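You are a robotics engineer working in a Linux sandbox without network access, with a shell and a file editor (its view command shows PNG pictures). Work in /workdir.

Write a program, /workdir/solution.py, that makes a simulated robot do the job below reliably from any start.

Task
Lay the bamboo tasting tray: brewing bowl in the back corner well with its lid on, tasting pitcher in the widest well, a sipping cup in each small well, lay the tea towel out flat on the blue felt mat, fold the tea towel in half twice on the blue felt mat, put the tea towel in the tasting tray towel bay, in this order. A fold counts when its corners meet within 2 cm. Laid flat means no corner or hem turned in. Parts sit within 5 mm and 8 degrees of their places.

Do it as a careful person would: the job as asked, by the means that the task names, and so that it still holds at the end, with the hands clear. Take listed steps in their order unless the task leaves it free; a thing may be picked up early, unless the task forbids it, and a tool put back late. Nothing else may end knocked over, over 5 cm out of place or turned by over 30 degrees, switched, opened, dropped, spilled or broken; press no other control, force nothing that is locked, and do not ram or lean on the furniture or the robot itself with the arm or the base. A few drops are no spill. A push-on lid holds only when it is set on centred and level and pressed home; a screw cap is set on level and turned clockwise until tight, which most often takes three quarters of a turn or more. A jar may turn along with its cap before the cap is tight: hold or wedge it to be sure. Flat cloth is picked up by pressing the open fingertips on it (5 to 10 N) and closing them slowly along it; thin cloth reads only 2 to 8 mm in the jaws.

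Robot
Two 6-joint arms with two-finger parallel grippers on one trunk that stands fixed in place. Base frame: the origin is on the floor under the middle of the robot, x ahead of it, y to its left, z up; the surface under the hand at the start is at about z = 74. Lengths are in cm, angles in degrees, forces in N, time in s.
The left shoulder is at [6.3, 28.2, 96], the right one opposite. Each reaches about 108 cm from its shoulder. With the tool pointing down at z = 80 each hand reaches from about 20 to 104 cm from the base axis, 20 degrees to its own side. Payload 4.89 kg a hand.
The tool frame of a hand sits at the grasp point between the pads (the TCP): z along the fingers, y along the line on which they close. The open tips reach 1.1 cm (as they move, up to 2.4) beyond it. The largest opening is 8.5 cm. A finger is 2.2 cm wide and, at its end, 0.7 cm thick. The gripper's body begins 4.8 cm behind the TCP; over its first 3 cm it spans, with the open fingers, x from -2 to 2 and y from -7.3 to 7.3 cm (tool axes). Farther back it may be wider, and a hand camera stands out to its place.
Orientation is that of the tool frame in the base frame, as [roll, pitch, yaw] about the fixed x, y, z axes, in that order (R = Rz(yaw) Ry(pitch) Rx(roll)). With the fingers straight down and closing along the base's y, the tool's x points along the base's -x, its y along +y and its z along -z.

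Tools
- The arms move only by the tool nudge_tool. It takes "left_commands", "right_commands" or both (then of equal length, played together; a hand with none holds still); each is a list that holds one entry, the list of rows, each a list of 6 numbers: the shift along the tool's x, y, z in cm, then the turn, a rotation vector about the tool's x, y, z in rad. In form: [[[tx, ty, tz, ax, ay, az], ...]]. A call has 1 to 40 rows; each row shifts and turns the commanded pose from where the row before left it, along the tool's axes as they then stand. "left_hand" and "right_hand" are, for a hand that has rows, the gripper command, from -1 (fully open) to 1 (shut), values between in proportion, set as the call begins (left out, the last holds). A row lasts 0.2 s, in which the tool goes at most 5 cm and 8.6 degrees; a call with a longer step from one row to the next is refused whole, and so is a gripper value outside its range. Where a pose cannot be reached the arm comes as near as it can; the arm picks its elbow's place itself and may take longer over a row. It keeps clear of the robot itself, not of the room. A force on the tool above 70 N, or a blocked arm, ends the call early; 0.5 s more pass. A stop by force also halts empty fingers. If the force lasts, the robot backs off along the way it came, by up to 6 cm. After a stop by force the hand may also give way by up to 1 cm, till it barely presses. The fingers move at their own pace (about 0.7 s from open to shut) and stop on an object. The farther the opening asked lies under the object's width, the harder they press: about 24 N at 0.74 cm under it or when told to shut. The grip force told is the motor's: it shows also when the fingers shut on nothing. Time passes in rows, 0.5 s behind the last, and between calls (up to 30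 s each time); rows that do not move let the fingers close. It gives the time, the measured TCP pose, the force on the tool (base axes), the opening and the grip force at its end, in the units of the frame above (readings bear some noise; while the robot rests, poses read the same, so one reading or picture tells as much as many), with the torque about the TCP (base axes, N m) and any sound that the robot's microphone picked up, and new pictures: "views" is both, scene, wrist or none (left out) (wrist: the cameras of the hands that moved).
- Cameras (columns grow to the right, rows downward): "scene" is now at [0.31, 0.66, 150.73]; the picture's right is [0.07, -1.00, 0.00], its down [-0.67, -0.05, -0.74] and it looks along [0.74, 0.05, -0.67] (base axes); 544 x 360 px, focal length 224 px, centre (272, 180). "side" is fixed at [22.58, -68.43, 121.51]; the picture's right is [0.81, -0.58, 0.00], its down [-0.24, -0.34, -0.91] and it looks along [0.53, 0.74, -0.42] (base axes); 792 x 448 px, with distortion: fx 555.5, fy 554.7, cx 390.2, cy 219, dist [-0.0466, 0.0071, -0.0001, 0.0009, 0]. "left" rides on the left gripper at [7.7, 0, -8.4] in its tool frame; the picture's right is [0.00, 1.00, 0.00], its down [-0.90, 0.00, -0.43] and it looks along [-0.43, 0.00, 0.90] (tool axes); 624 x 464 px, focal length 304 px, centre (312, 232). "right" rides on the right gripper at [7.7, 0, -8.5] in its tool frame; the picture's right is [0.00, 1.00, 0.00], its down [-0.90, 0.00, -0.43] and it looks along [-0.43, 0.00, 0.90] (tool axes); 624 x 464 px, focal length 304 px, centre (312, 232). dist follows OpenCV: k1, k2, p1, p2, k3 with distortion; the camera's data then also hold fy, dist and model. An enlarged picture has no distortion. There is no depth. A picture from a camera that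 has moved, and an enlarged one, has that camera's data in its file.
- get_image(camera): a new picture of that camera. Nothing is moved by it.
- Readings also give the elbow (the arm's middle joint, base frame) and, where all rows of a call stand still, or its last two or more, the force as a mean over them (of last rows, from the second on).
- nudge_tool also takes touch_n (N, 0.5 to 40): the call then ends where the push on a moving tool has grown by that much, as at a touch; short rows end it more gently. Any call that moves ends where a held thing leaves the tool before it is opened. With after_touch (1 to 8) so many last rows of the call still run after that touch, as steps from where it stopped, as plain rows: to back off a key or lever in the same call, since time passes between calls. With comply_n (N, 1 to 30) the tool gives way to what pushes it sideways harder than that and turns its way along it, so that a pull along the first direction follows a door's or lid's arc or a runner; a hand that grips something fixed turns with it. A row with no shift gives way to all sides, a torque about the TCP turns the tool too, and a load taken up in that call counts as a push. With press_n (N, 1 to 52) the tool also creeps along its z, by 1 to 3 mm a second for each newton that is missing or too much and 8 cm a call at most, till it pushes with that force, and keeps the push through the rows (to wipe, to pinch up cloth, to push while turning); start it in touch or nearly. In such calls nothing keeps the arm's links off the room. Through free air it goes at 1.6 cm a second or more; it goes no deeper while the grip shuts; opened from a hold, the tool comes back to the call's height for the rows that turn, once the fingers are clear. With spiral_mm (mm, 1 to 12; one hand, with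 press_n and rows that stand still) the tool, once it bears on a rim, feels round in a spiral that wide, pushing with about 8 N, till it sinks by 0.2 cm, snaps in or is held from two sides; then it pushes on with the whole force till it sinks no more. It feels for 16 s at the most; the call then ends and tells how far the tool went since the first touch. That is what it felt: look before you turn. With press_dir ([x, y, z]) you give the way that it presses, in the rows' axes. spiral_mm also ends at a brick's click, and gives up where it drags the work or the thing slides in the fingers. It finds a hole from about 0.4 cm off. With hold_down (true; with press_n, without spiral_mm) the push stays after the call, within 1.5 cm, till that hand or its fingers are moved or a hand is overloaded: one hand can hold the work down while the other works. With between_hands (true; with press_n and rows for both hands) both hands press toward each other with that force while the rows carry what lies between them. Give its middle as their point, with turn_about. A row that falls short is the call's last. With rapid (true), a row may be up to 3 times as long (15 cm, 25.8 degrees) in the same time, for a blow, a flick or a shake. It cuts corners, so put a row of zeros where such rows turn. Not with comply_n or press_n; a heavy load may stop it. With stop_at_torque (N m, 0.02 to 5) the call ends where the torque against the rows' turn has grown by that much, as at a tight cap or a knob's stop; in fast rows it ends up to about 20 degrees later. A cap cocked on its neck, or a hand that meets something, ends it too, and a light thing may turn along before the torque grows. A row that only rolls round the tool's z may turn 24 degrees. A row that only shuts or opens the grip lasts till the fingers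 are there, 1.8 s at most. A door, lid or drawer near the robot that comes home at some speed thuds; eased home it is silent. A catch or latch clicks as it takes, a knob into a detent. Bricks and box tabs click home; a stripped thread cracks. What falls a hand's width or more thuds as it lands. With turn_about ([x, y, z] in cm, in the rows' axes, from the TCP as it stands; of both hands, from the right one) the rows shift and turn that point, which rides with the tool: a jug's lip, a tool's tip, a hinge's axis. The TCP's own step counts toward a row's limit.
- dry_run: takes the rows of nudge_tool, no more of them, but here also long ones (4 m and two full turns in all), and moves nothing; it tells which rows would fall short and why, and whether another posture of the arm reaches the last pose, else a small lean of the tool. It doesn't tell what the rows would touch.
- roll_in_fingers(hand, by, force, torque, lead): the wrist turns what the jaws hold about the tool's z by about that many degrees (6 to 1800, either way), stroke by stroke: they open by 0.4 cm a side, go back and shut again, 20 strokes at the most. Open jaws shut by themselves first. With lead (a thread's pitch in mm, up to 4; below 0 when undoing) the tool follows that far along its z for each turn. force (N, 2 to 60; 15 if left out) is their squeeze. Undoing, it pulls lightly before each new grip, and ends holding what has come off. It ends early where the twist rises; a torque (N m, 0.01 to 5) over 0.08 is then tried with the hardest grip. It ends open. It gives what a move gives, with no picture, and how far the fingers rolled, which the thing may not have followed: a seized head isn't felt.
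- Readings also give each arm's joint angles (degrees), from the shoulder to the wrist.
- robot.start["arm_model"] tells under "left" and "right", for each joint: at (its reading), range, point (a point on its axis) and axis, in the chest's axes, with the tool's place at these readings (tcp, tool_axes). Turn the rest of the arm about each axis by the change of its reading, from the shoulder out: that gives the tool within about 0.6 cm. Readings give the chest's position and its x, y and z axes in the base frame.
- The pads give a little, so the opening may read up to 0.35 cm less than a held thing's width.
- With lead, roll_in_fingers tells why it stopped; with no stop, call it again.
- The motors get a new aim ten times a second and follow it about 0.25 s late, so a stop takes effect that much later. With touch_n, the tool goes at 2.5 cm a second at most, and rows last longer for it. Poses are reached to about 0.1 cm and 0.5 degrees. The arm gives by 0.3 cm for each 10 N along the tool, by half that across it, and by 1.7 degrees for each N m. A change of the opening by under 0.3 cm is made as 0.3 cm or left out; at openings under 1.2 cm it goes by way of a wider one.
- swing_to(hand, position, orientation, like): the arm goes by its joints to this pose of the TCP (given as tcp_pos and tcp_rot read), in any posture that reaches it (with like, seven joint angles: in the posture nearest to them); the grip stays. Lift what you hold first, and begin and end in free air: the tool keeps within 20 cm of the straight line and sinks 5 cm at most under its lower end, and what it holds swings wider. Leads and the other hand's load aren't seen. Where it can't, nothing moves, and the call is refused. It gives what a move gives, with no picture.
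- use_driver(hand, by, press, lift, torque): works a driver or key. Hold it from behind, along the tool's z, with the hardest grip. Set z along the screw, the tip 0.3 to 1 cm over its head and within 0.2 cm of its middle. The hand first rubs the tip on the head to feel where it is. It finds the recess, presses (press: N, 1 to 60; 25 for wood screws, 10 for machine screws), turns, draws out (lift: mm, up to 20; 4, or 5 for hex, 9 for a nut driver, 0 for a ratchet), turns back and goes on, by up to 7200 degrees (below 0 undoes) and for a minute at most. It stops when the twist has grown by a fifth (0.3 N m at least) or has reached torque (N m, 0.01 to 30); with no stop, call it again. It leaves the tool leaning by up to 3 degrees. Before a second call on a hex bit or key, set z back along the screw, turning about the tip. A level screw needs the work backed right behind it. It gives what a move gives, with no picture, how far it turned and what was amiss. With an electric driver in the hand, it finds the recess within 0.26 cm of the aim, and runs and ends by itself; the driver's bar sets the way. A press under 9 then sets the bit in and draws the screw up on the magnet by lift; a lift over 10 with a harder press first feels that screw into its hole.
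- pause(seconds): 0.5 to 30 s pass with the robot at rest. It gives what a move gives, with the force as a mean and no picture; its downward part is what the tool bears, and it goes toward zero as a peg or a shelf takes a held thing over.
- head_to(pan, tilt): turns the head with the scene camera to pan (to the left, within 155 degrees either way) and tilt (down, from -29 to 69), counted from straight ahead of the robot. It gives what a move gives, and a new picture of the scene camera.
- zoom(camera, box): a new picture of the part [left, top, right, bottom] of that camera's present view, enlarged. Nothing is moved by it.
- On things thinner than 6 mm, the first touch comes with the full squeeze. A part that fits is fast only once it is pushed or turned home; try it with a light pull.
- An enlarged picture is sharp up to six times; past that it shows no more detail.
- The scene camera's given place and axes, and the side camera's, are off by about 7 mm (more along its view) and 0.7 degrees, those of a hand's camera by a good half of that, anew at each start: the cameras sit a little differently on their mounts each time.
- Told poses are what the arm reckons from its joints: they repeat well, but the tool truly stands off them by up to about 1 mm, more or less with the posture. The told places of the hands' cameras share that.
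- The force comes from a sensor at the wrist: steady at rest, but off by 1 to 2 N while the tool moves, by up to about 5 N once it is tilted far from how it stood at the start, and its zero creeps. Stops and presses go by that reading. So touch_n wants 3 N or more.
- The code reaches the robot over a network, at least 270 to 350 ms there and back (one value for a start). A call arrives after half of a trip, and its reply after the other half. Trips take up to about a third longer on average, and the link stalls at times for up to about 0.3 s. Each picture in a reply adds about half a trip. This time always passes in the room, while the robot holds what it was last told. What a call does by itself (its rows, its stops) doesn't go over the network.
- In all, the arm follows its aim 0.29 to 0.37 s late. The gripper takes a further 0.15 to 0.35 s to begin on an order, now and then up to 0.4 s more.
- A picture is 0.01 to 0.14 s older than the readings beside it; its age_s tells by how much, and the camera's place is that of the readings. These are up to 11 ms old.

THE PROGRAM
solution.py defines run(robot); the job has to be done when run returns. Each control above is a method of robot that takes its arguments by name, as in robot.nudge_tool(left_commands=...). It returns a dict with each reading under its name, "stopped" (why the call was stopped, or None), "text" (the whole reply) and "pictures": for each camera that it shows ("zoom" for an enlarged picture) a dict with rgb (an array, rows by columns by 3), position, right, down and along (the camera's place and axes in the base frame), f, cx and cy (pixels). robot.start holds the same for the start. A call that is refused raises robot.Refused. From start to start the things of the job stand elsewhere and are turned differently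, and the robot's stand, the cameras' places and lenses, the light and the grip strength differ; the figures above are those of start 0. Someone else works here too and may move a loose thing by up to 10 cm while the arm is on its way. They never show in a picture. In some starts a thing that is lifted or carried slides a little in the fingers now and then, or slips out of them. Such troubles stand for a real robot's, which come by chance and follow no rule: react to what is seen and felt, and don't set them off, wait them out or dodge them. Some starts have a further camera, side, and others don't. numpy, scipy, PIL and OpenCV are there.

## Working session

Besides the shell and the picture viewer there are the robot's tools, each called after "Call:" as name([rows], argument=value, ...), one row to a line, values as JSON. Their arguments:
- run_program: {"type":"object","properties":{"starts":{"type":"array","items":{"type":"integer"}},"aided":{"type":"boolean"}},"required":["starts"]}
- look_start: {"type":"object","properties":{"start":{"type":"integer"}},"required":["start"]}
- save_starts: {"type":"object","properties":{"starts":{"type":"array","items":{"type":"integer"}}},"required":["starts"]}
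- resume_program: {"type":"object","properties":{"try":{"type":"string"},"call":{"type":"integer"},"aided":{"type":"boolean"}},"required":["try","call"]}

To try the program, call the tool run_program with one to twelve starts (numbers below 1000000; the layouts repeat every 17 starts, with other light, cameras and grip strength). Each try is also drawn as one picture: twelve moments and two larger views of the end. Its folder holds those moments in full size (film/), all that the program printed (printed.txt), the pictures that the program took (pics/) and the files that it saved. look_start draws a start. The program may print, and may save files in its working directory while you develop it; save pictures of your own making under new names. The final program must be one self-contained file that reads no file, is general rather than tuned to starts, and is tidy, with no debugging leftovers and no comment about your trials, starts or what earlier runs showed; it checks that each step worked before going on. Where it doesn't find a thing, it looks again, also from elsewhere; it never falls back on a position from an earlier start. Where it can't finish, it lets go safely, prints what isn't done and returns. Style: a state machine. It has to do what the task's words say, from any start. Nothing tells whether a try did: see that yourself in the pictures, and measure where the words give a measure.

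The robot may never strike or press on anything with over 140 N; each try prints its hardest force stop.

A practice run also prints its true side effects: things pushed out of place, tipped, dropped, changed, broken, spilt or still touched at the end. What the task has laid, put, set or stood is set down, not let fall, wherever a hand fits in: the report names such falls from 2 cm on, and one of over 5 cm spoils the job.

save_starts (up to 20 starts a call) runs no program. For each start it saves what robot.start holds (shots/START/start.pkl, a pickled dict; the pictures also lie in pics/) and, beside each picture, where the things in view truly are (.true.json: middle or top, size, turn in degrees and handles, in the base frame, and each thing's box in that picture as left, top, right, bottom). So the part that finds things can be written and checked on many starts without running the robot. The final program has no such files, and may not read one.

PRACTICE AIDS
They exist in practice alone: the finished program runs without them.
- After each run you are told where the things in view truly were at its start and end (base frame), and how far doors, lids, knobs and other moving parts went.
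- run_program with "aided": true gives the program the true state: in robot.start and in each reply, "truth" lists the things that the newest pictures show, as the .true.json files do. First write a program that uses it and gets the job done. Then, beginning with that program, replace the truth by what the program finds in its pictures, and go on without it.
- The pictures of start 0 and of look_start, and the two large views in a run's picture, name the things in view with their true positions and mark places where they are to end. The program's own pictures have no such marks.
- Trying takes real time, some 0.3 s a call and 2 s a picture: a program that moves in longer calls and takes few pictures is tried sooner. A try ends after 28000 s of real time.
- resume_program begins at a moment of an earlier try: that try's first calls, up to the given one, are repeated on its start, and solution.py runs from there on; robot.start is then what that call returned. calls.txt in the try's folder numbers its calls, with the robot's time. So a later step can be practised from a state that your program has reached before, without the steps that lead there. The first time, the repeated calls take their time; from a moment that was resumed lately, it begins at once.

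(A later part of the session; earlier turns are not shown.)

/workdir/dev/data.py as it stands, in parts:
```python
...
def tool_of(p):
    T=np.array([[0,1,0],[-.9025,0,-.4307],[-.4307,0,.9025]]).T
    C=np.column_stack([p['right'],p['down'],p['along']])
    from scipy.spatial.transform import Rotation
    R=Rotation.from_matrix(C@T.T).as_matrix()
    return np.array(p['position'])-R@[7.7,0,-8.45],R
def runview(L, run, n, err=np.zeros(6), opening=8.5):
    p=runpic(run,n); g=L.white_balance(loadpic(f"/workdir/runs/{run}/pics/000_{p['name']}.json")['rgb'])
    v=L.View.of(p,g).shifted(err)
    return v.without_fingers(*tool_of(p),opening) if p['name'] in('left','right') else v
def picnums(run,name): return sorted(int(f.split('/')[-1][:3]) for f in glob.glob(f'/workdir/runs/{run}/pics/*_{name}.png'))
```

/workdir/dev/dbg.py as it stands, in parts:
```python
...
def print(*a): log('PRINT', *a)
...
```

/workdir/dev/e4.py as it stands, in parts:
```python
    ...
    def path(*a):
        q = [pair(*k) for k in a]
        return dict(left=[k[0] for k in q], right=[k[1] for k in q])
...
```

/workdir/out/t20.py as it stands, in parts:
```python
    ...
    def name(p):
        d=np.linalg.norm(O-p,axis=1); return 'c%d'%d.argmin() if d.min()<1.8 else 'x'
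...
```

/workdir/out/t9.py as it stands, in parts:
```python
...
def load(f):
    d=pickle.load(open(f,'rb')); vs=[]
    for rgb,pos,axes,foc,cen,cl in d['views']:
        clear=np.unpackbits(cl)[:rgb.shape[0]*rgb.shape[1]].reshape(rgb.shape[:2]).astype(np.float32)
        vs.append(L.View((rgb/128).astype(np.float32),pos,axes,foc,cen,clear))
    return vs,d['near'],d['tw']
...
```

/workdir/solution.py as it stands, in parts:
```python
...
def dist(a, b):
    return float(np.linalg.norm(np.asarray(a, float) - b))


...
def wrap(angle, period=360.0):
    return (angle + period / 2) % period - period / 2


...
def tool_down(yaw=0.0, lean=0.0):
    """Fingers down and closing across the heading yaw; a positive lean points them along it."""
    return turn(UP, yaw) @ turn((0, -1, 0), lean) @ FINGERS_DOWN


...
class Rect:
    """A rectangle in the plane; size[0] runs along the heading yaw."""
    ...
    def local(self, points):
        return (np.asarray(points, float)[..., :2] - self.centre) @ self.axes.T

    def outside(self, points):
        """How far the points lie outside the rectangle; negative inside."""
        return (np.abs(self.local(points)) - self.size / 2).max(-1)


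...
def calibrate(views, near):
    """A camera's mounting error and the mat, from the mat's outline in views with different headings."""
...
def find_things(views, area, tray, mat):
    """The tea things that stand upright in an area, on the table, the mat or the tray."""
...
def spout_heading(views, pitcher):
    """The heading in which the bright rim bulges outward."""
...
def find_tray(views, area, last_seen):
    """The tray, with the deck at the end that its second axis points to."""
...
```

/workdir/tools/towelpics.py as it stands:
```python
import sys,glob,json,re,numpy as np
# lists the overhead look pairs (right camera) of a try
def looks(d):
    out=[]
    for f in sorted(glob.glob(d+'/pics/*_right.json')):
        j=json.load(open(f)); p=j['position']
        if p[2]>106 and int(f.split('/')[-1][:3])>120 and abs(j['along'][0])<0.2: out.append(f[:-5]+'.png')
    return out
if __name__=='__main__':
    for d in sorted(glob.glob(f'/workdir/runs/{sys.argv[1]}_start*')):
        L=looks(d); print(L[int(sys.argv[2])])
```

View /workdir/runs/049_start139/film.png

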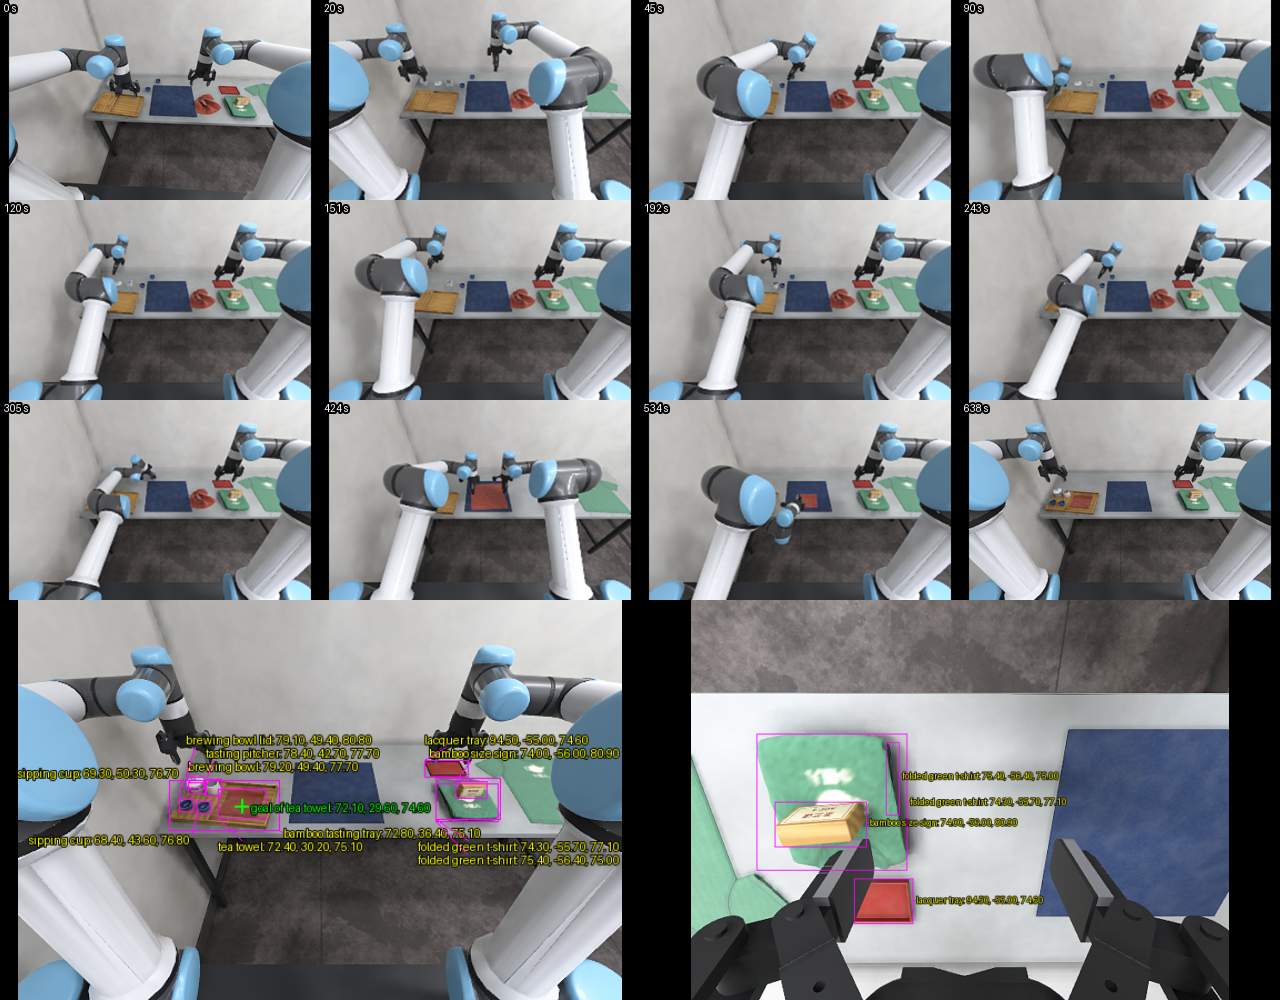

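```bash
cd /workdir && cat src/p3_tray.py src/p4_serve.py
```

```text
# ---------------------------------------------------------------- the tray and the tea things

@dataclass(frozen=True)
class Kind:
    """A round tea thing: its circular edges as (radius, height), and where the pads take it."""
    name: str
    count: int
    radius: float
    height: float
    edges: tuple
    grip_width: float
    bite: float
    blue: bool = False


BOWL = Kind("brewing bowl", 1, 3.2, 4.8, ((3.2, 4.8), (2.97, 4.8)), 6.35, 2.0)
LID = Kind("lid", 1, 3.25, 2.58, ((3.23, 0.72), (1.02, 2.58), (0.82, 2.58)), 2.0, 0.82)
PITCHER = Kind("tasting pitcher", 1, 2.6, 4.8, ((2.51, 4.8), (2.2, 4.8)), 5.0, 2.2)
CUP = Kind("sipping cup", 2, 2.4, 2.75, ((2.36, 2.65), (2.06, 2.7)), 4.75, 1.7, blue=True)
KINDS = (BOWL, LID, PITCHER, CUP)

TRAY_SIZE = np.array([21.6, 35.6])
TRAY_WALL = 0.6
RIM_Z, DECK_Z, WELL_Z, BAY_Z = TABLE_Z + 2.2, TABLE_Z + 1.8, TABLE_Z + 1.3, TABLE_Z + 0.6
DECK_EDGE = 3.5
LID_SEAT = 4.2
LEAST_SCORE = 0.29
LEAST_SAMENESS = 0.4
HOVER = 10.0
# The wells in the tray's axes, in the order in which they are filled, with their radii.
WELLS = ((BOWL, (5.0, 13.5), 2.15), (PITCHER, (5.0, 6.8), 2.6), (CUP, (-5.0, 13.5), 1.85), (CUP, (-5.0, 6.8), 1.85))


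@dataclass
class Thing:
    kind: Kind
    foot: np.ndarray
    score: float = 1.0

    @property
    def top(self):
        return self.foot[2] + self.kind.height

    @property
    def rim(self):
        return lifted(self.foot[:2] + self.kind.radius * direction(np.arange(0, 360, 15)).T, self.top)

    def clearance(self, points):
        return float(np.maximum(np.linalg.norm(points[:, :2] - self.foot[:2], axis=1) - self.kind.radius,
                                points[:, 2] - self.top).min())


class Patch:
    """A horizontal grid onto which pictures are laid; its first index runs along x."""

    def __init__(self, centre, half, step):
        self.step = step
        count = 2 * np.round(np.broadcast_to(half, 2) / step).astype(int) + 1
        self.low = np.asarray(centre, float)[:2] - step * (count // 2)
        self.points = self.place(np.moveaxis(np.indices(count), 0, -1))
        self.known_edges = {}

    def place(self, index):
        return self.low + self.step * np.asarray(index, float)

    def seen(self, view, image, z):
        return view.sample(image, lifted(self.points, z))

    def edges(self, views, z):
        """Edges at height z, summed over the views: their doubled angles as complex numbers, and the views' count."""
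        if z in self.known_edges:
            return self.known_edges[z]
        field, count = 0, 0
        for view in views:
            image = cv2.GaussianBlur(self.seen(view, view.rgb, z), (0, 0), 0.06 / self.step)
            slope = (cv2.Sobel(image, -1, 0, 1) + 1j * cv2.Sobel(image, -1, 1, 0)) / (8 * self.step)
            strongest = cv2.dilate((np.abs(slope) ** 2).mean(-1), np.ones((2 * round(0.12 / self.step) + 1,) * 2))
            faint = 0.25 * (image.mean(-1) + 0.1)
            clear = cv2.erode(self.seen(view, view.clear, z), np.ones((7, 7)))
            field = field + clear * (slope ** 2).mean(-1) / (strongest + faint ** 2)
            count = count + clear
        self.known_edges[z] = field, count
        return field, count

    def ring_fit(self, edges, radius):
        """For every centre, how well the edges follow a circle of that radius, from -1 to 1."""
        offset = Patch((0, 0), radius + 2 * self.step, self.step).points @ (1, 1j)
        ring = np.maximum(1 - np.abs(np.abs(offset) - radius) / self.step, 0)
        ring /= ring.sum()
        spokes = ring * np.exp(2j * np.angle(offset))
        field, count = edges
        fit = correlate(field.real, spokes.real) + correlate(field.imag, spokes.imag)
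        return fit / np.maximum(correlate(count, ring), 0.7)

    def peak(self, field):
        """The place of a field's highest value, between the grid's points."""
        index = np.array(np.unravel_index(np.argmax(field), field.shape))
        around = np.pad(field, 1, mode="edge")[index[0]:index[0] + 3, index[1]:index[1] + 3]
        lines = np.array([around[:, 1], around[1]])
        return self.place(index + (lines[:, 2] - lines[:, 0]) / (2 * lines @ (-1, 2, -1) + 1e-6))


def correlate(field, kernel):
    return cv2.filter2D(field.astype(np.float32), -1, kernel, borderType=cv2.BORDER_CONSTANT)


def likeness(patch, views, kind, foot_z):
    """For every place of the patch, how much the pictures look like that thing standing there."""
    weights = np.sqrt([radius for radius, _ in kind.edges])
    fit = np.average([patch.ring_fit(patch.edges(views, foot_z + height), radius)
                      for radius, height in kind.edges], 0, weights)
    radius, height = kind.edges[0]
    right, count = 0, 0
    for view in views:
        colour = view.coloured(BLUE) if kind.blue else (view.hsv[..., 1] < 0.22).astype(np.float32)
        right = right + patch.seen(view, colour * view.clear, foot_z + height)
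        count = count + patch.seen(view, view.clear, foot_z + height)
    disc = (np.linalg.norm(Patch((0, 0), radius, patch.step).points, axis=-1) < radius).astype(np.float32)
    return fit * np.clip(correlate(right, disc) / (0.6 * correlate(count, disc) + 1), 0, 1)


def locate(views, kind, foot, reach):
    """The best match for a thing of this kind within reach of a place."""
    patch = Patch(foot, reach + kind.radius + 0.5, 0.06)
    field = likeness(patch, views, kind, foot[2]) * (np.abs(patch.points - foot[:2]).max(-1) <= reach)
    return Thing(kind, lifted(patch.peak(field), foot[2]), float(field.max()))


def find_things(views, area, tray, mat):
    """The tea things that stand upright in an area, on the table, the mat or the tray."""
    table = Patch(area.centre, area.size / 2, 0.12)
    deck, bay = (Patch(tray.at(0, middle), 13.0, 0.12) for middle in (10.5, -6.8))
    floors = [(table, TABLE_Z, tray.outside(table.points) > 1, KINDS),
              (deck, WELL_Z, tray.outside(deck.points) < 0, KINDS),
              (deck, WELL_Z + LID_SEAT, tray.outside(deck.points) < 0, [LID]),
              (bay, BAY_Z, bay_of(tray).outside(bay.points) < 0, KINDS)]
    matches = []
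    for patch, z, where, kinds in floors:
        for kind in kinds:
            field = likeness(patch, views, kind, z) * where
            for xy in patch.place(np.argwhere((field > 0.2) & (field == ndimage.maximum_filter(field, 25)))):
                matches.append(locate(views, kind, lifted(xy, MAT_Z if mat.outside(xy) < 0 else z), 0.5))
    things = []
    for match in sorted(matches, key=lambda thing: -thing.score):
        if (match.score > LEAST_SCORE and sum(thing.kind is match.kind for thing in things) < match.kind.count
                and all(dist(thing.foot[:2], match.foot[:2]) > 4.2 or stacked(thing, match) for thing in things)):
            things.append(match)
    return things


def spout_heading(views, pitcher):
    """The heading in which the bright rim bulges outward."""
    angles = np.arange(0.0, 360.0, 2.0)
    points = lifted(pitcher.foot[:2] + np.multiply.outer([2.25, 2.62, 2.95], direction(angles).T), pitcher.top)
    bulge = sum((view.sample(view.rgb, points).mean(-1).T @ (-0.7, 1, -0.3)) * view.sample(view.clear, points).min(0)
                for view in views)
    return angles[np.argmax(ndimage.gaussian_filter1d(bulge, 3, mode="wrap"))]


def sameness(before, after, thing):
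    """How alike a held thing looks in two pictures of the hand's camera; it falls if the thing slides."""
    inside = before.clear - before.without(thing.rim).clear
    details = [np.tanh(cv2.Laplacian(cv2.GaussianBlur(np.log(view.rgb.mean(-1) + 0.05), (0, 0), 2.0), -1) / 0.005)
               for view in (before, after)]
    return np.corrcoef(*(detail[inside > 0] for detail in details))[0, 1]


def bay_of(tray):
    near = TRAY_WALL - TRAY_SIZE[1] / 2
    return Rect(tray.at(0, (near + DECK_EDGE) / 2), tray.yaw,
                np.array([TRAY_SIZE[0] - 2 * TRAY_WALL, DECK_EDGE - near]))


def tray_clearance(tray, points):
    beside = np.maximum(tray.outside(points), -bay_of(tray).outside(points))
    return float(np.maximum(beside, points[:, 2] - RIM_Z + 0.6).min())


def stacked(first, second):
    return {first.kind, second.kind} == {BOWL, LID} and abs(first.foot[2] - second.foot[2]) > LID_SEAT - 1


def tray_edges():
    """Points on the tray's edges in its own axes, with the edges' normals, by height."""
    def outline(half):
        along = np.linspace(-0.95, 0.95, 24)
        return [(point * half, normal) for side in (-1, 1) for t in along
                for point, normal in ((np.array([side, t]), 0.0), (np.array([t, side]), 90.0))]

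    deck = [(np.add(centre, radius * direction(angle)), angle)
            for _, centre, radius in WELLS for angle in range(0, 360, 15)]
    deck += [(np.array([x, DECK_EDGE]), 90.0) for x in np.linspace(-9, 9, 24)]
    return {RIM_Z: outline(TRAY_SIZE / 2) + outline(TRAY_SIZE / 2 - TRAY_WALL), DECK_Z: deck}


def rough_place(views, colour, z, area, narrowest):
    """The rectangle round the largest stretch of a colour in an area, leaving out narrow parts."""
    patch = Patch(area.centre, area.size / 2, 0.4)
    votes = sum(patch.seen(view, view.coloured(colour) * view.clear, z) for view in views)
    count = sum(patch.seen(view, view.clear, z) for view in views)
    brush = np.ones((round(narrowest / patch.step),) * 2)
    mask = largest(ndimage.binary_opening(ndimage.binary_closing(votes > 0.5 * count + 0.01), brush))
    return Rect.around(patch.points[mask]) if mask.sum() * patch.step ** 2 > 150 else None


def fit_tray(views, guess, reach):
    """The tray's pose that suits the pictures' edges best near a guess, and how well it does."""
    patch = Patch(guess.centre, 21 + reach, 0.08)
    layers = [(patch.edges(views, z), np.array([point for point, _ in model]) @ (1, 1j),
               np.radians([normal for _, normal in model])) for z, model in tray_edges().items()]

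    def fit(poses):
        spin = np.exp(1j * np.radians(poses[:, 2:]))
        total = seen = 0
        for (field, count), points, normals in layers:
            at = points * spin + (poses[:, :2] @ (1, 1j))[:, None]
            index = np.round((np.dstack([at.real, at.imag]) - patch.low) / patch.step).astype(int)
            index = tuple(np.clip(index, 0, len(field) - 1).transpose(2, 0, 1))
            total = total + (field[index] * np.exp(-2j * normals) / spin ** 2).real.sum(1)
            seen = seen + count[index].sum(1)
        return total / np.maximum(seen, 40)

    best = np.r_[guess.centre, guess.yaw]
    for span, steps in ((reach, round(reach / 0.14)), (0.2, 5)):
        line = np.linspace(-span, span, 2 * steps + 1)
        poses = best + np.array(list(product(line, line, 3 * line)))
        scores = np.concatenate([fit(part) for part in np.array_split(poses, 1 + len(poses) // 2000)])
        best = poses[np.argmax(scores)]
    return Rect(best[:2], best[2], TRAY_SIZE), scores.max()


def find_tray(views, area, last_seen):
    """The tray, with the deck at the end that its second axis points to."""
    if last_seen is not None:
        tray, score = fit_tray(views, last_seen, 0.45)
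        if score > 1.3 * LEAST_SCORE:
            return tray
    rough = rough_place(views, BAMBOO, RIM_Z, area, 1.2)
    if rough is None:
        return None
    yaw = rough.yaw + (90 if rough.size[0] > rough.size[1] else 0)
    tray, score = max((fit_tray(views, Rect(rough.centre, yaw + flip, TRAY_SIZE), 1.4) for flip in (0, 180)),
                      key=lambda result: result[1])
    return tray if score > LEAST_SCORE else None


# ---------------------------------------------------------------- taking and setting down tea things

@dataclass
class Grip:
    """How the tool stands to a thing's foot: its yaw, and its lean about the closing line."""
    kind: Kind
    yaw: float
    lean: float

    @property
    def opening(self):
        return min(self.kind.grip_width + 1.8, MAX_OPENING)

    def pose(self, foot):
        """The pads' lowest corner goes the thing's bite below its top; a steep lean stops short, to reach far."""
        rotation = tool_down(self.yaw, self.lean)
        sine, cosine = np.sin(np.radians(self.lean)), np.cos(np.radians(self.lean))
        aside = 0.7 * sine
        depth = (self.kind.bite - (1.1 - abs(aside)) * abs(sine)) / cosine
        short = 0.09 * (self.kind.bite - 0.8) * max(abs(self.lean) - 30, 0) * unit(lifted(rotation[:, 2], 0.0))
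        top = foot + self.kind.height * UP - short
        return top + rotation @ (-aside, 0, depth - tip_reach(self.kind.grip_width)), rotation


class Table:
    """What is known of the things on the table, and the planning of grips among them."""

    def __init__(self, body, mat):
        self.body, self.mat = body, mat
        self.tray = None
        self.things = []

    def clearance(self, points, but):
        return min([tray_clearance(self.tray, points), points[:, 2].min() - TABLE_Z + 0.5]
                   + [thing.clearance(points) for thing in self.things if not any(thing is other for other in but)])

    def grip_cost(self, grip, foot, but):
        """Infinite where the arm cannot come down on the place; else lower the more room it has."""
        pose = grip.pose(foot)
        arm_room = min(self.body.room({"left": raised(pose, by)}) for by in (0.0, HOVER))
        if arm_room < 0.8:
            return np.inf
        finger_room = min(self.clearance(gripper_points(*pose, opening), but)
                          for opening in (grip.opening, grip.kind.grip_width))
        if finger_room < 0.15:
            return np.inf
        return 60 * max(1.0 - finger_room, 0) + 10 * max(2.5 - arm_room, 0) + 0.02 * abs(grip.yaw + 60)

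    def best_release(self, grip, goal, but, turn_by):
        """The cost and the grip for setting a held thing down, turned by the wanted angle if it can be."""
        wanted = grip.yaw + (turn_by or 0.0)
        options = [replace(grip, yaw=wrap(wanted + more)) for more in range(0, 360, 15)]
        return min(((self.grip_cost(option, goal, but)
                     + abs(wrap(option.yaw - wanted)) * (0.02 if turn_by is None else 2.0), option)
                    for option in options), key=lambda pair: pair[0])

    def plan_grip(self, thing, goal, but, turn_by):
        """The grip that suits both the thing's place and its goal best, with as little lean as may be."""
        best, least = None, np.inf
        for lean in sorted(range(-45, 46, 5), key=abs):
            lean_cost = abs(lean) * (1.0 if thing.kind is LID else 0.4)
            if lean_cost > least:
                break
            grips = [Grip(thing.kind, yaw, lean) for yaw in range(-180, 180, 15 if lean < 45 else 5)]
            for cost, grip in sorted(((self.grip_cost(grip, thing.foot, [thing]) + lean_cost, grip)
                                      for grip in grips), key=lambda pair: pair[0])[:1 if turn_by is None else 8]:
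                if cost < least:
                    cost += self.best_release(grip, goal, but, turn_by)[0]
                    best, least = (grip, cost) if cost < least else (best, least)
        return best

    def free_spot(self, thing):
        """The nearest level place for the thing that has room all round and lies within easy reach."""
        spots = Patch(self.mat.centre + (0, 20), 26.0, 1.0).points.reshape(-1, 2)
        good = ((np.abs(self.mat.outside(spots)) > 4) & (self.tray.outside(spots) > 7)
                & (spots[:, 0] > self.mat.centre[0] - 10) & (spots[:, 1] < self.mat.centre[1] + 45)
                & (np.linalg.norm(spots - self.body.arm["left"].base[:2], axis=1) < 93))
        for other in self.things:
            good &= np.linalg.norm(spots - other.foot[:2], axis=1) > 9
        spot = min(spots[good], key=lambda spot: dist(spot, thing.foot[:2]))
        return lifted(spot, MAT_Z if self.mat.outside(spot) < 0 else TABLE_Z)

    def carry_path(self, grip, foot, release, goal, but):
        """The lowest way from foot to above goal that is clear even if the thing slides down the fingers."""
        along = lifted(goal - foot, 0.0)
        share = max(0.5, 1 - 9 / max(np.linalg.norm(along), 1))
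        yaws = [np.degrees(self.body.arm["left"].blendable(*end)[3]) for end in (grip.pose(foot), release.pose(goal))]
        between = replace(grip, yaw=np.interp(share, (0, 1), yaws))
        outline = lifted(grip.kind.radius * direction(np.arange(0, 360, 30)).T, 0.9 - grip.kind.bite)
        offset = grip.pose(np.zeros(3))
        lowest = max(RIM_Z + 0.2 + grip.kind.bite, foot[2] + 1.5)
        for low, detour in product(lowest + np.arange(10), (0, -7, 7, -14, 14)):
            via, high = foot + share * along + detour * np.cross(UP, unit(along)), max(low, goal[2] + 1.5)
            path = [grip.pose(lifted(foot, low)), *(between.pose(lifted(via, z)) for z in sorted({low, high})),
                    release.pose(lifted(goal, high))]
            poses = [step["left"] for step in self.body.steps({"left": path[1:]}, 1.5, {"left": path[0]})]
            points = np.vstack([np.vstack([gripper_points(position, rotation, grip.kind.grip_width),
                                           position - rotation @ offset[1].T @ offset[0] + outline])
                                for position, rotation in poses])
            at_ends = [self.clearance(np.vstack([gripper_points(*pose, grip.kind.grip_width), place + outline]), but)
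                       for pose, place in ((path[0], lifted(foot, low)), (path[-1], lifted(goal, high)))]
            if (self.clearance(points, but) > max(min(1.2, min(at_ends) - 0.1), 0.1)
                    and self.body.is_free({"left": path[1:]}, {"left": path[0]})):
                return path
        raise Trouble(f"no way to carry the {grip.kind.name}")
```

View /workdir/out/m.png

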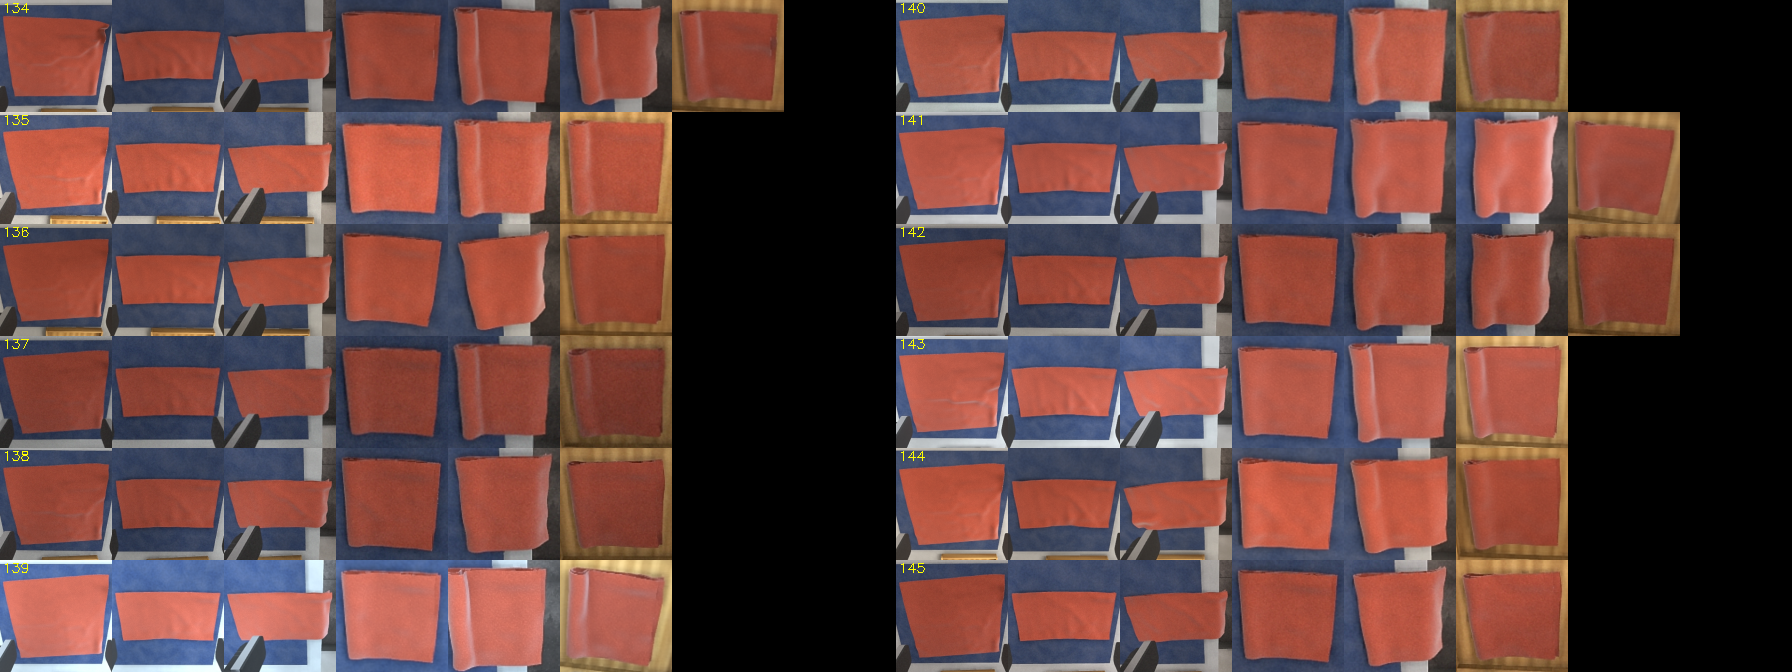

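```bash
cd /workdir && cat dev/data.py tools/stages.py tools/crops.py; ls runs/049_start139 runs/049_start139/pics | head -40; ls runs/049_start139/pics | wc -l; head -c 700 runs/049_start139/pics/$(ls runs/049_start139/pics | grep json | sed -n 20p); sed -n 1,12p runs/049_start139/calls.txt | cut -c1-200
```

```text
import pickle, json, glob, sys, cv2, numpy as np
sys.path.insert(0,'/workdir')
def lib():
    ns={}
    src=''.join(open(f).read() for f in sorted(glob.glob('/workdir/src/p*.py')))
    open('/workdir/out/lib_.py','w').write(src)
    sys.path.insert(0,'/workdir/out')
    import importlib, lib_
    return importlib.reload(lib_)
def views(s, run='010'):
    d=pickle.load(open(f'/workdir/runs/{run}_start{s}/views.pkl','rb'))
    for k in d: d[k]['rgb']=cv2.imdecode(d[k]['rgb'],1)
    return d
def truth(s):
    T=[]
    seen=set()
    for f in sorted(glob.glob(f'/workdir/shots/{s}/pics/*.true.json')):
        for t in json.load(open(f))['things']:
            k=(t['name'],tuple(t.get('centre',t.get('top'))))
            if k not in seen: seen.add(k); T.append(t)
    return T
def start(s): return pickle.load(open(f'/workdir/shots/{s}/start.pkl','rb'))
def save(f,rgb): cv2.imwrite('/workdir/out/'+f, rgb[...,::-1] if rgb.ndim==3 else rgb)
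def grid(ims,cols):
    H=max(i.shape[0] for i in ims); W=max(i.shape[1] for i in ims)
    ims=[cv2.copyMakeBorder(i if i.ndim==3 else np.dstack([i]*3),0,H-i.shape[0],0,W-i.shape[1],0) for i in ims]
    while len(ims)%cols: ims.append(ims[0]*0)
    return np.vstack([np.hstack(ims[i:i+cols]) for i in range(0,len(ims),cols)])
S=[0,1,3,10,11,12]
def mk(L,s,d,k,err=np.zeros(6)):
    hand='right' if k[0]=='r' else 'left'
    g=L.white_balance(start(s)['pictures'][hand]['rgb'])
    return L.View.of(d[k],g).shifted(err).without_fingers(*d[k]['tool'])
def errs(): return pickle.load(open('/workdir/out/E.pkl','rb'))
def u8(a): return np.clip(a*255,0,255).astype(np.uint8)

def runpic(run, n):
    f=glob.glob(f'/workdir/runs/{run}/pics/{n:03d}_*.json')
    f=[x for x in f if 'true' not in x][0] if isinstance(n,int) else None
    return loadpic(f)
def loadpic(f):
    d=json.load(open(f)); d['rgb']=cv2.imread(f[:-5]+'.png')[...,::-1]; d['name']=f.split('_')[-1][:-5]
    return d
def tool_of(p):
    T=np.array([[0,1,0],[-.9025,0,-.4307],[-.4307,0,.9025]]).T
    C=np.column_stack([p['right'],p['down'],p['along']])
    from scipy.spatial.transform import Rotation
    R=Rotation.from_matrix(C@T.T).as_matrix()
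    return np.array(p['position'])-R@[7.7,0,-8.45],R
def runview(L, run, n, err=np.zeros(6), opening=8.5):
    p=runpic(run,n); g=L.white_balance(loadpic(f"/workdir/runs/{run}/pics/000_{p['name']}.json")['rgb'])
    v=L.View.of(p,g).shifted(err)
    return v.without_fingers(*tool_of(p),opening) if p['name'] in('left','right') else v
def picnums(run,name): return sorted(int(f.split('/')[-1][:3]) for f in glob.glob(f'/workdir/runs/{run}/pics/*_{name}.png'))
import sys,glob,os; sys.path.insert(0,'/workdir/tools')
from towelpics import looks
import cv2,numpy as np
# stages.py RUN [starts]: one row per start, all overhead looks of the right camera
rows=[]
for d in sorted(glob.glob(f'/workdir/runs/{sys.argv[1]}_start*')):
    if sys.argv[2:] and d.split('start')[1] not in sys.argv[2:]: continue
    ims=[]
    for f in looks(d)[1:]:
        im=cv2.imread(f); hsv=cv2.cvtColor(im,cv2.COLOR_BGR2HSV)
        m=(((hsv[...,0]<10)|(hsv[...,0]>172))&(hsv[...,1]>90)&(hsv[...,2]>60)).astype(np.uint8)
        n,l,s,c=cv2.connectedComponentsWithStats(m); k=1+np.argmax(s[1:,4]); x,y,w,hh=s[k,:4]; h=max(w,hh)//2+8; x+=w//2; y+=hh//2
        im=cv2.copyMakeBorder(im,h,h,h,h,cv2.BORDER_CONSTANT); ims.append(cv2.resize(im[y:y+2*h,x:x+2*h],(112,112),interpolation=cv2.INTER_AREA))
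    ims=(ims+[ims[0]*0]*8)[:8]; r=np.hstack(ims); cv2.putText(r,d.split('start')[1],(2,12),0,.45,(0,255,255)); rows.append(r)
if len(rows)%2: rows.append(rows[0]*0)
cv2.imwrite('/workdir/out/m.png',np.hstack([np.vstack(rows[:len(rows)//2]),np.vstack(rows[len(rows)//2:])]))
import cv2, numpy as np, sys
# crops.py half cols files...  -> out/m.png, centred on the towel
h=int(sys.argv[1]); cols=int(sys.argv[2]); W=1600//cols
def crop(f):
    im=cv2.imread(f); hsv=cv2.cvtColor(im,cv2.COLOR_BGR2HSV)
    m=(((hsv[...,0]<10)|(hsv[...,0]>172))&(hsv[...,1]>90)&(hsv[...,2]>60)).astype(np.uint8)
    n,l,s,c=cv2.connectedComponentsWithStats(m); k=1+np.argmax(s[1:,4]); x,y=c[k].astype(int)
    im=cv2.copyMakeBorder(im,h,h,h,h,cv2.BORDER_CONSTANT)
    o=cv2.resize(im[y:y+2*h,x:x+2*h],(W,W),interpolation=cv2.INTER_CUBIC); cv2.putText(o,f[-34:],(3,14),0,.5,(0,255,255)); return o
ims=[crop(f) for f in sys.argv[3:]]
while len(ims)%cols: ims.append(ims[0]*0)
cv2.imwrite('/workdir/out/m.png',np.vstack([np.hstack(ims[i:i+cols]) for i in range(0,len(ims),cols)]))
runs/049_start139:
calls.txt
film
film.png
pics
printed.txt
solution.py

runs/049_start139/pics:
000_left.json
000_left.png
000_right.json
000_right.png
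000_scene.json
000_scene.png
000_side.json
000_side.png
001_scene.json
001_scene.png
005_right.json
005_right.png
007_right.json
007_right.png
010_right.json
010_right.png
012_right.json
012_right.png
015_right.json
015_right.png
019_left.json
019_left.png
021_left.json
021_left.png
024_left.json
024_left.png
027_left.json
027_left.png
029_left.json
029_left.png
032_left.json
214
{"position": [87.14, 21.36, 107.8], "right": [0.9407, -0.3393, -0.0012], "down": [-0.3392, -0.9406, 0.0117], "along": [-0.0051, -0.0106, -1.0], "f": 304.3, "cx": 312.0, "cy": 232.0, "age_s": 0.04}1 1.3 s head_to
2 3.5 s nudge_tool
3 6.8 s nudge_tool
4 7.1 s get_image
5 10.5 s nudge_tool
6 10.8 s get_image
7 13.2 s nudge_tool
8 13.5 s get_image
9 17.5 s nudge_tool
10 17.8 s get_image
11 19.8 s nudge_tool
12 20.1 s get_image
```

```bash
cd /workdir && cat src/p2_mat.py; sed -n 1,143p src/p0_geometry.py | grep -n "^def \|^class \|^[A-Z_, ]* = "
```

```text
# ---------------------------------------------------------------- the mat and the cameras

def largest(mask):
    """The largest connected part of a mask."""
    labels, count = ndimage.label(mask)
    return labels == 1 + np.argmax(np.bincount(labels.ravel(), minlength=2)[1:]) if count else labels > 0


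def mat_outline(view):
    """Pixels on the mat's edge, where it borders on the bare table."""
    mat = ndimage.binary_fill_holes(largest(ndimage.binary_opening(view.coloured(BLUE) * view.clear > 0, iterations=2)))
    if mat.sum() < 2000:
        return np.zeros((0, 2))
    light = cv2.GaussianBlur(view.rgb[..., 0], (0, 0), 0.8)
    dark, bright = ndimage.minimum_filter(light, 9), ndimage.maximum_filter(light, 9)
    rim = ndimage.binary_dilation(mat, iterations=3) & ~ndimage.binary_erosion(mat, iterations=3)
    hidden = (view.clear == 0) | (view.coloured(RED) + view.coloured(BAMBOO) > 0)
    rim &= (bright > 1.6 * dark) & ~ndimage.binary_dilation(hidden, iterations=5, border_value=1)
    level = light - (dark + bright) / 2
    points = []
    for step in np.eye(2, dtype=int):
        following = np.roll(level, -step[::-1], (0, 1))
        rows, columns = np.nonzero(rim & (level * following < 0))
        share = level[rows, columns] / (level - following)[rows, columns]
        points.append(np.column_stack([columns, rows]) + 0.5 + share[:, None] * step)
    return np.vstack(points)


def calibrate(views, near):
    """A camera's mounting error and the mat, from the mat's outline in views with different headings."""
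    outlines = [mat_outline(view)[::3] for view in views]
    guess = rough_place(views, BLUE, MAT_Z, Rect(near, 0.0, np.full(2, 60.0)), 7.0)
    if guess is None or min(map(len, outlines)) < 50:
        return None

    def misses(p):
        """The outline's distances from the rectangle, as angles of view."""
        mat = Rect(p[6:8], p[8], p[9:])
        moved = [view.shifted(p) for view in views]
        return np.concatenate([mat.outside(view.on_plane(pixels, MAT_Z)) / (view.position[2] - MAT_Z)
                               for view, pixels in zip(moved, outlines)])

    def cost(p, tolerance):
        fit = tolerance * np.tanh(misses(p) / tolerance)
        return np.r_[fit / 0.0007 * np.sqrt(8 * len(views) / len(fit)), p[:3] / 0.5, p[3:6] / 0.007]

    p = np.r_[np.zeros(6), guess.centre, guess.yaw, guess.size]
    for tolerance in (0.03, 0.01, 0.003):
        p = least_squares(cost, p, args=(tolerance,), x_scale="jac").x
    if np.percentile(np.abs(misses(p)), 60) > 0.003:
        return None
    return p[:6], Rect(p[6:8], p[8], p[9:])


def table_edge(views, start, way):
    """The x or y at which the light table top ends, going that way from a place."""
    line = start + np.multiply.outer(np.arange(0, 40, 0.1), way)
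    points = lifted(line[:, None] + np.multiply.outer(np.linspace(-15, 15, 61), way[::-1]), TABLE_Z)
    slopes = np.ma.hstack([np.ma.masked_where(
        cv2.erode(view.sample(view.clear, points), np.ones((15, 1))) < 0.99,
        ndimage.gaussian_filter1d(np.log(view.sample(view.rgb, points).mean(-1) + 0.05), 2, 0, order=1))
        for view in views])
    fall = -np.ma.median(slopes, 1).filled(0) * (slopes.count(1) > 20)
    if fall.max() < 0.015:
        raise Trouble("the table's edge is not to be seen")
    return line[np.argmax(fall)] @ np.abs(way)


16:HANDS = ("left", "right")
17:SIDE = {"left": 1.0, "right": -1.0}
18:UP = np.array([0.0, 0.0, 1.0])
19:FINGERS_DOWN = np.diag([-1.0, 1.0, -1.0])
20:TABLE_Z, TABLE_THICKNESS = 74.0, 2.4
21:MAX_OPENING, MOST_ROWS = 8.5, 40
22:MAT_Z = TABLE_Z + 0.4
24:WALL_GAP = 1.7
26:LEAST_ROOM = 0.3
29:BLUE = (222, 25, 0.25)
30:BAMBOO = (36, 13, 0.28)
31:RED = (5, 17, 0.30)
34:class Trouble(Exception):
38:class Lost(Trouble):
44:def unit(v):
49:def dist(a, b):
53:def heading(v):
57:def direction(angle):
61:def wrap(angle, period=360.0):
65:def lifted(xy, z):
71:def turn(axis, angle):
75:def tool_down(yaw=0.0, lean=0.0):
80:def raised(pose, by):
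84:def as_paths(stations):
89:def tip_reach(opening):
94:def gripper_points(position, rotation, opening):
104:def beads(a, b, radius, count):
109:def gap(first, second):
116:class Rect:
```

```bash
cd /workdir && cat > out/t50.py <<'EOF'
import sys; sys.path.insert(0,'/workdir/dev'); sys.path.insert(0,'/workdir')
from data import *
import solution as L
from scipy.spatial.transform import Rotation
def surveys(run):
    nums=picnums(run,'left')[1:]
    cal=[runview(L,run,n) for n in nums[:5]]
    err,mat=L.calibrate(cal,np.array([81.,-5.5]))
    ref=L.tool_down(-110,-25); groups=[]; cur=[]
    for n in nums[7:]:
        pos,R=tool_of(json.load(open(f'/workdir/runs/{run}/pics/{n:03d}_left.json')))
        if np.trace(R.T@ref)>2.99 and abs(pos[2]-97)<1: 
            cur.append(n)
            if len(cur)==4: groups.append(cur); cur=[]
        else: cur=[]
    return err,mat,groups
if __name__=='__main__':
  for run in sys.argv[1:]:
    err,mat,groups=surveys(run); tray=None
    print(run,np.round(err,3),groups)
    area=L.Rect(mat.centre+(5,25),0.,np.array([58.,80.]))
    for g in groups:
        vs=[runview(L,run,n,err) for n in g]
        tray=L.find_tray(vs,area,tray); th=L.find_things(vs,area,tray,mat)
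        out=[]
        for t in sorted(th,key=lambda t:t.kind.name):
            if tray.outside(t.foot[:2])<0:
                l=tray.local(t.foot); w=min((np.array(w[1]) for w in L.WELLS),key=lambda w:L.dist(w,l))
                out.append(f'{t.kind.name.split()[-1]} d{np.round(l-w,2)}')
            else: out.append(f'{t.kind.name.split()[-1]} {np.round(t.foot[:2],2)}')
            if t.kind is L.PITCHER: out[-1]+=f' sp {L.wrap(L.spout_heading(vs,t))}'
        print(' ',np.round(tray.centre,2),round(tray.yaw,2),'; '.join(out))
EOF
python out/t50.py 049_start135 049_start139 049_start145
```

```text
049_start135 [-0.278  0.126 -0.394 -0.     0.002 -0.005] [[38, 40, 43, 45], [55, 57, 60, 62], [89, 92, 94, 96], [121, 123, 126, 128], [153, 155, 157, 159], [183, 185, 187, 189], [213, 215, 217, 219], [305, 307, 309, 311], [344, 346, 348, 350]]
  [72.08 30.15] -1.64 bowl [94.27 45.73]; lid [95.4 35.9]; cup [90.01 13.87]; cup [102.67  13.03]; pitcher [90.04 26.03] sp -30.0
  [72.04 30.15] -1.64 bowl [87.54 41.59]; lid [95.4 35.9]; cup [90.   13.85]; cup [102.66  13.03]; pitcher [90.02 26.02] sp -30.0
  [72.08 30.15] -1.64 bowl d[-0.25  0.07]; lid [95.41 35.89]; cup [89.99 13.87]; cup [102.66  13.03]; pitcher [90.04 26.03] sp -30.0
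  [72.08 30.15] -1.64 lid d[-0.47  0.17]; cup [89.98 13.87]; cup [102.65  13.03]; pitcher [90.04 26.02] sp -30.0
  [72.08 30.15] -1.64 lid d[-0.49  0.17]; cup [89.99 13.86]; cup [102.66  13.02]; pitcher d[-0.18  0.02] sp 0.0
  [72.04 30.15] -1.64 lid d[-0.45  0.18]; cup d[ 0.01 -0.01]; cup [102.66  13.03]; pitcher d[-0.14  0.02] sp 0.0
  [72.08 30.11] -1.64 lid d[-0.47  0.21]; cup d[-0.01  0.03]; cup d[-0.11 -0.06]; pitcher d[-0.17  0.05] sp 0.0
  [72.08 30.11] -1.64 lid d[-0.47  0.21]; cup d[-0.01  0.03]; cup d[-0.1  -0.06]; pitcher d[-0.16  0.05] sp 0.0
  [71.97 30.07] -1.85 lid d[-0.46  0.2 ]; cup d[0.03 0.02]; cup d[-0.08 -0.07]; pitcher d[-0.13  0.05] sp 0.0
049_start139 [-0.196  0.087  1.459  0.003  0.003 -0.002] [[38, 40, 43, 45], [72, 74, 76, 79], [105, 107, 109, 111], [123, 125, 127, 129], [154, 156, 158, 160], [184, 186, 188, 190], [214, 217, 219, 221], [310, 312, 314, 316], [349, 351, 353, 355]]
  [72.84 36.23] -5.83 bowl [94.16 49.23]; lid [95.31 37.78]; cup [103.5    7.46]; cup [90.92 15.64]; pitcher [92.52 26.94] sp -8.0
  [72.84 36.27] -5.83 bowl d[-0.01  0.05]; lid [95.33 37.78]; cup [103.52   7.49]; cup [90.94 15.65]; pitcher [92.53 26.92] sp -6.0
  [72.84 36.23] -5.95 lid d[-0.07  0.12]; cup [103.49   7.46]; cup [90.93 15.62]; pitcher [92.53 26.91] sp -6.0
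  [72.84 36.27] -5.95 lid d[-0.09  0.1 ]; cup [103.5    7.46]; cup [90.92 15.62]; pitcher [90.46 21.31] sp -8.0
  [72.84 36.23] -5.95 lid d[-0.08  0.11]; cup [103.49   7.46]; cup [90.91 15.63]; pitcher d[-0.1  -0.06] sp 0.0
  [72.84 36.23] -5.95 lid d[-0.09  0.13]; cup d[ 0.03 -0.04]; cup [103.5    7.48]; pitcher d[-0.1  -0.03] sp 0.0
  [72.8  36.19] -5.83 lid d[-0.02  0.17]; cup d[0.12 0.02]; cup d[-0.07 -0.01]; pitcher d[-0.04 -0.01] sp 0.0
  [72.8  36.23] -5.83 lid d[-0.02  0.13]; cup d[ 0.1  -0.02]; cup d[-0.06 -0.04]; pitcher d[-0.05 -0.03] sp 0.0
  [72.8  36.19] -5.95 lid d[-0.05  0.17]; cup d[ 0.09 -0.  ]; cup d[-0.09 -0.03]; pitcher d[-0.07 -0.01] sp 0.0
049_start145 [ 0.271 -0.269  0.283 -0.    -0.002 -0.004] [[38, 40, 43, 45], [72, 74, 77, 79], [104, 107, 109, 111], [136, 138, 140, 143], [167, 169, 171, 173], [197, 199, 201, 203], [292, 294, 296, 298], [331, 333, 336, 338]]
  [74.55 33.81] 1.43 bowl [97.49 47.64]; lid [91.15 39.71]; cup [91.21 14.34]; cup [101.33  19.7 ]; pitcher [94.23 27.3 ] sp -2.0
  [74.55 33.81] 1.31 bowl d[-0.32  0.03]; lid [91.15 39.71]; cup [91.2  14.33]; cup [101.31  19.7 ]; pitcher [94.22 27.31] sp -2.0
  [74.55 33.81] 1.43 bowl d[-0.3   0.02]; lid d[-0.29 -0.03]; cup [91.22 14.34]; cup [101.32  19.7 ]; pitcher [94.22 27.31] sp -2.0
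  [74.55 33.81] 1.31 bowl d[-0.31  0.04]; lid d[-0.3  -0.01]; cup [91.22 14.34]; cup [101.35  19.7 ]; pitcher d[-0.09 -0.07] sp -2.0
  [74.55 33.81] 1.43 bowl d[-0.29  0.01]; lid d[-0.28 -0.04]; cup d[ 0.04 -0.02]; cup [101.32  19.72]; pitcher d[-0.09 -0.09] sp -4.0
  [74.55 33.77] 1.43 bowl d[-0.28  0.04]; lid d[-0.25 -0.  ]; cup d[0.06 0.02]; cup d[ 0.1 -0. ]; pitcher d[-0.07 -0.05] sp -2.0
  [74.55 33.77] 1.43 bowl d[-0.28  0.06]; lid d[-0.26  0.02]; cup d[0.05 0.04]; cup d[0.09 0.01]; pitcher d[-0.07 -0.04] sp -4.0
  [74.55 33.77] 1.43 bowl d[-0.3   0.05]; lid d[-0.29  0.01]; cup d[0.02 0.04]; cup d[0.08 0.01]; pitcher d[-0.09 -0.04] sp -4.0
```

```bash
cd /workdir && python tools/towelpics.py 049 1 | head -3; python - <<'EOF'
import sys; sys.path.insert(0,'/workdir/tools')
from towelpics import looks
for s in (134,143): print(looks(f'/workdir/runs/049_start{s}'))
EOF
```

```text
/workdir/runs/049_start134/pics/256_right.png
/workdir/runs/049_start135/pics/255_right.png
/workdir/runs/049_start136/pics/251_right.png
['/workdir/runs/049_start134/pics/227_right.png', '/workdir/runs/049_start134/pics/256_right.png', '/workdir/runs/049_start134/pics/272_right.png', '/workdir/runs/049_start134/pics/286_right.png', '/workdir/runs/049_start134/pics/315_right.png', '/workdir/runs/049_start134/pics/324_right.png', '/workdir/runs/049_start134/pics/335_right.png', '/workdir/runs/049_start134/pics/354_right.png']
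['/workdir/runs/049_start143/pics/211_right.png', '/workdir/runs/049_start143/pics/244_right.png', '/workdir/runs/049_start143/pics/260_right.png', '/workdir/runs/049_start143/pics/274_right.png', '/workdir/runs/049_start143/pics/303_right.png', '/workdir/runs/049_start143/pics/311_right.png', '/workdir/runs/049_start143/pics/330_right.png']
```

```bash
cd /workdir && cat > out/t51.py <<'EOF'
import sys; sys.path.insert(0,'/workdir/out')
from t50 import *
from multiprocessing import Pool
def one(run):
    try:
        err,mat,groups=surveys(run); tray=None; S=[]
        area=L.Rect(mat.centre+(5,25),0.,np.array([58.,80.]))
        for g in groups[:8]:
            vs=[runview(L,run,n,err) for n in g]
            tray=L.find_tray(vs,area,tray); th=L.find_things(vs,area,tray,mat)
            S.append(dict(g=g,tray=(tray.centre,tray.yaw),things=[(t.kind.name,t.foot,tray.local(t.foot),L.spout_heading(vs,t) if t.kind is L.PITCHER else None) for t in th]))
            if sum(tray.outside(t.foot[:2])<0 for t in th)>=4 and all(tray.outside(t.foot[:2])<0 for t in th): break
        return run,(err,mat.centre,S)
    except Exception as e: return run,None
if __name__=='__main__':
    runs=[d.split('/')[-1] for r in ('043','048','049') for d in sorted(glob.glob(f'/workdir/runs/{r}_start*'))]
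    cv2.setNumThreads(1)
    with Pool(2) as p: R=dict(p.map(one,runs,1))
    pickle.dump(R,open('/workdir/out/seats.pkl','wb'))
EOF
time python out/t51.py
```

```text
real	8m40.692s
user	16m0.109s
sys	1m3.116s
```

```bash
cd /workdir && python tools/crops.py 190 3 runs/049_start134/pics/256_right.png runs/049_start134/pics/255_left.png runs/049_start134/pics/272_right.png 2>&1 | tail -1; ls runs/049_start134/pics | grep -E "^25[0-9].*png"
```

```text
255_left.png
256_right.png
259_left.png
```

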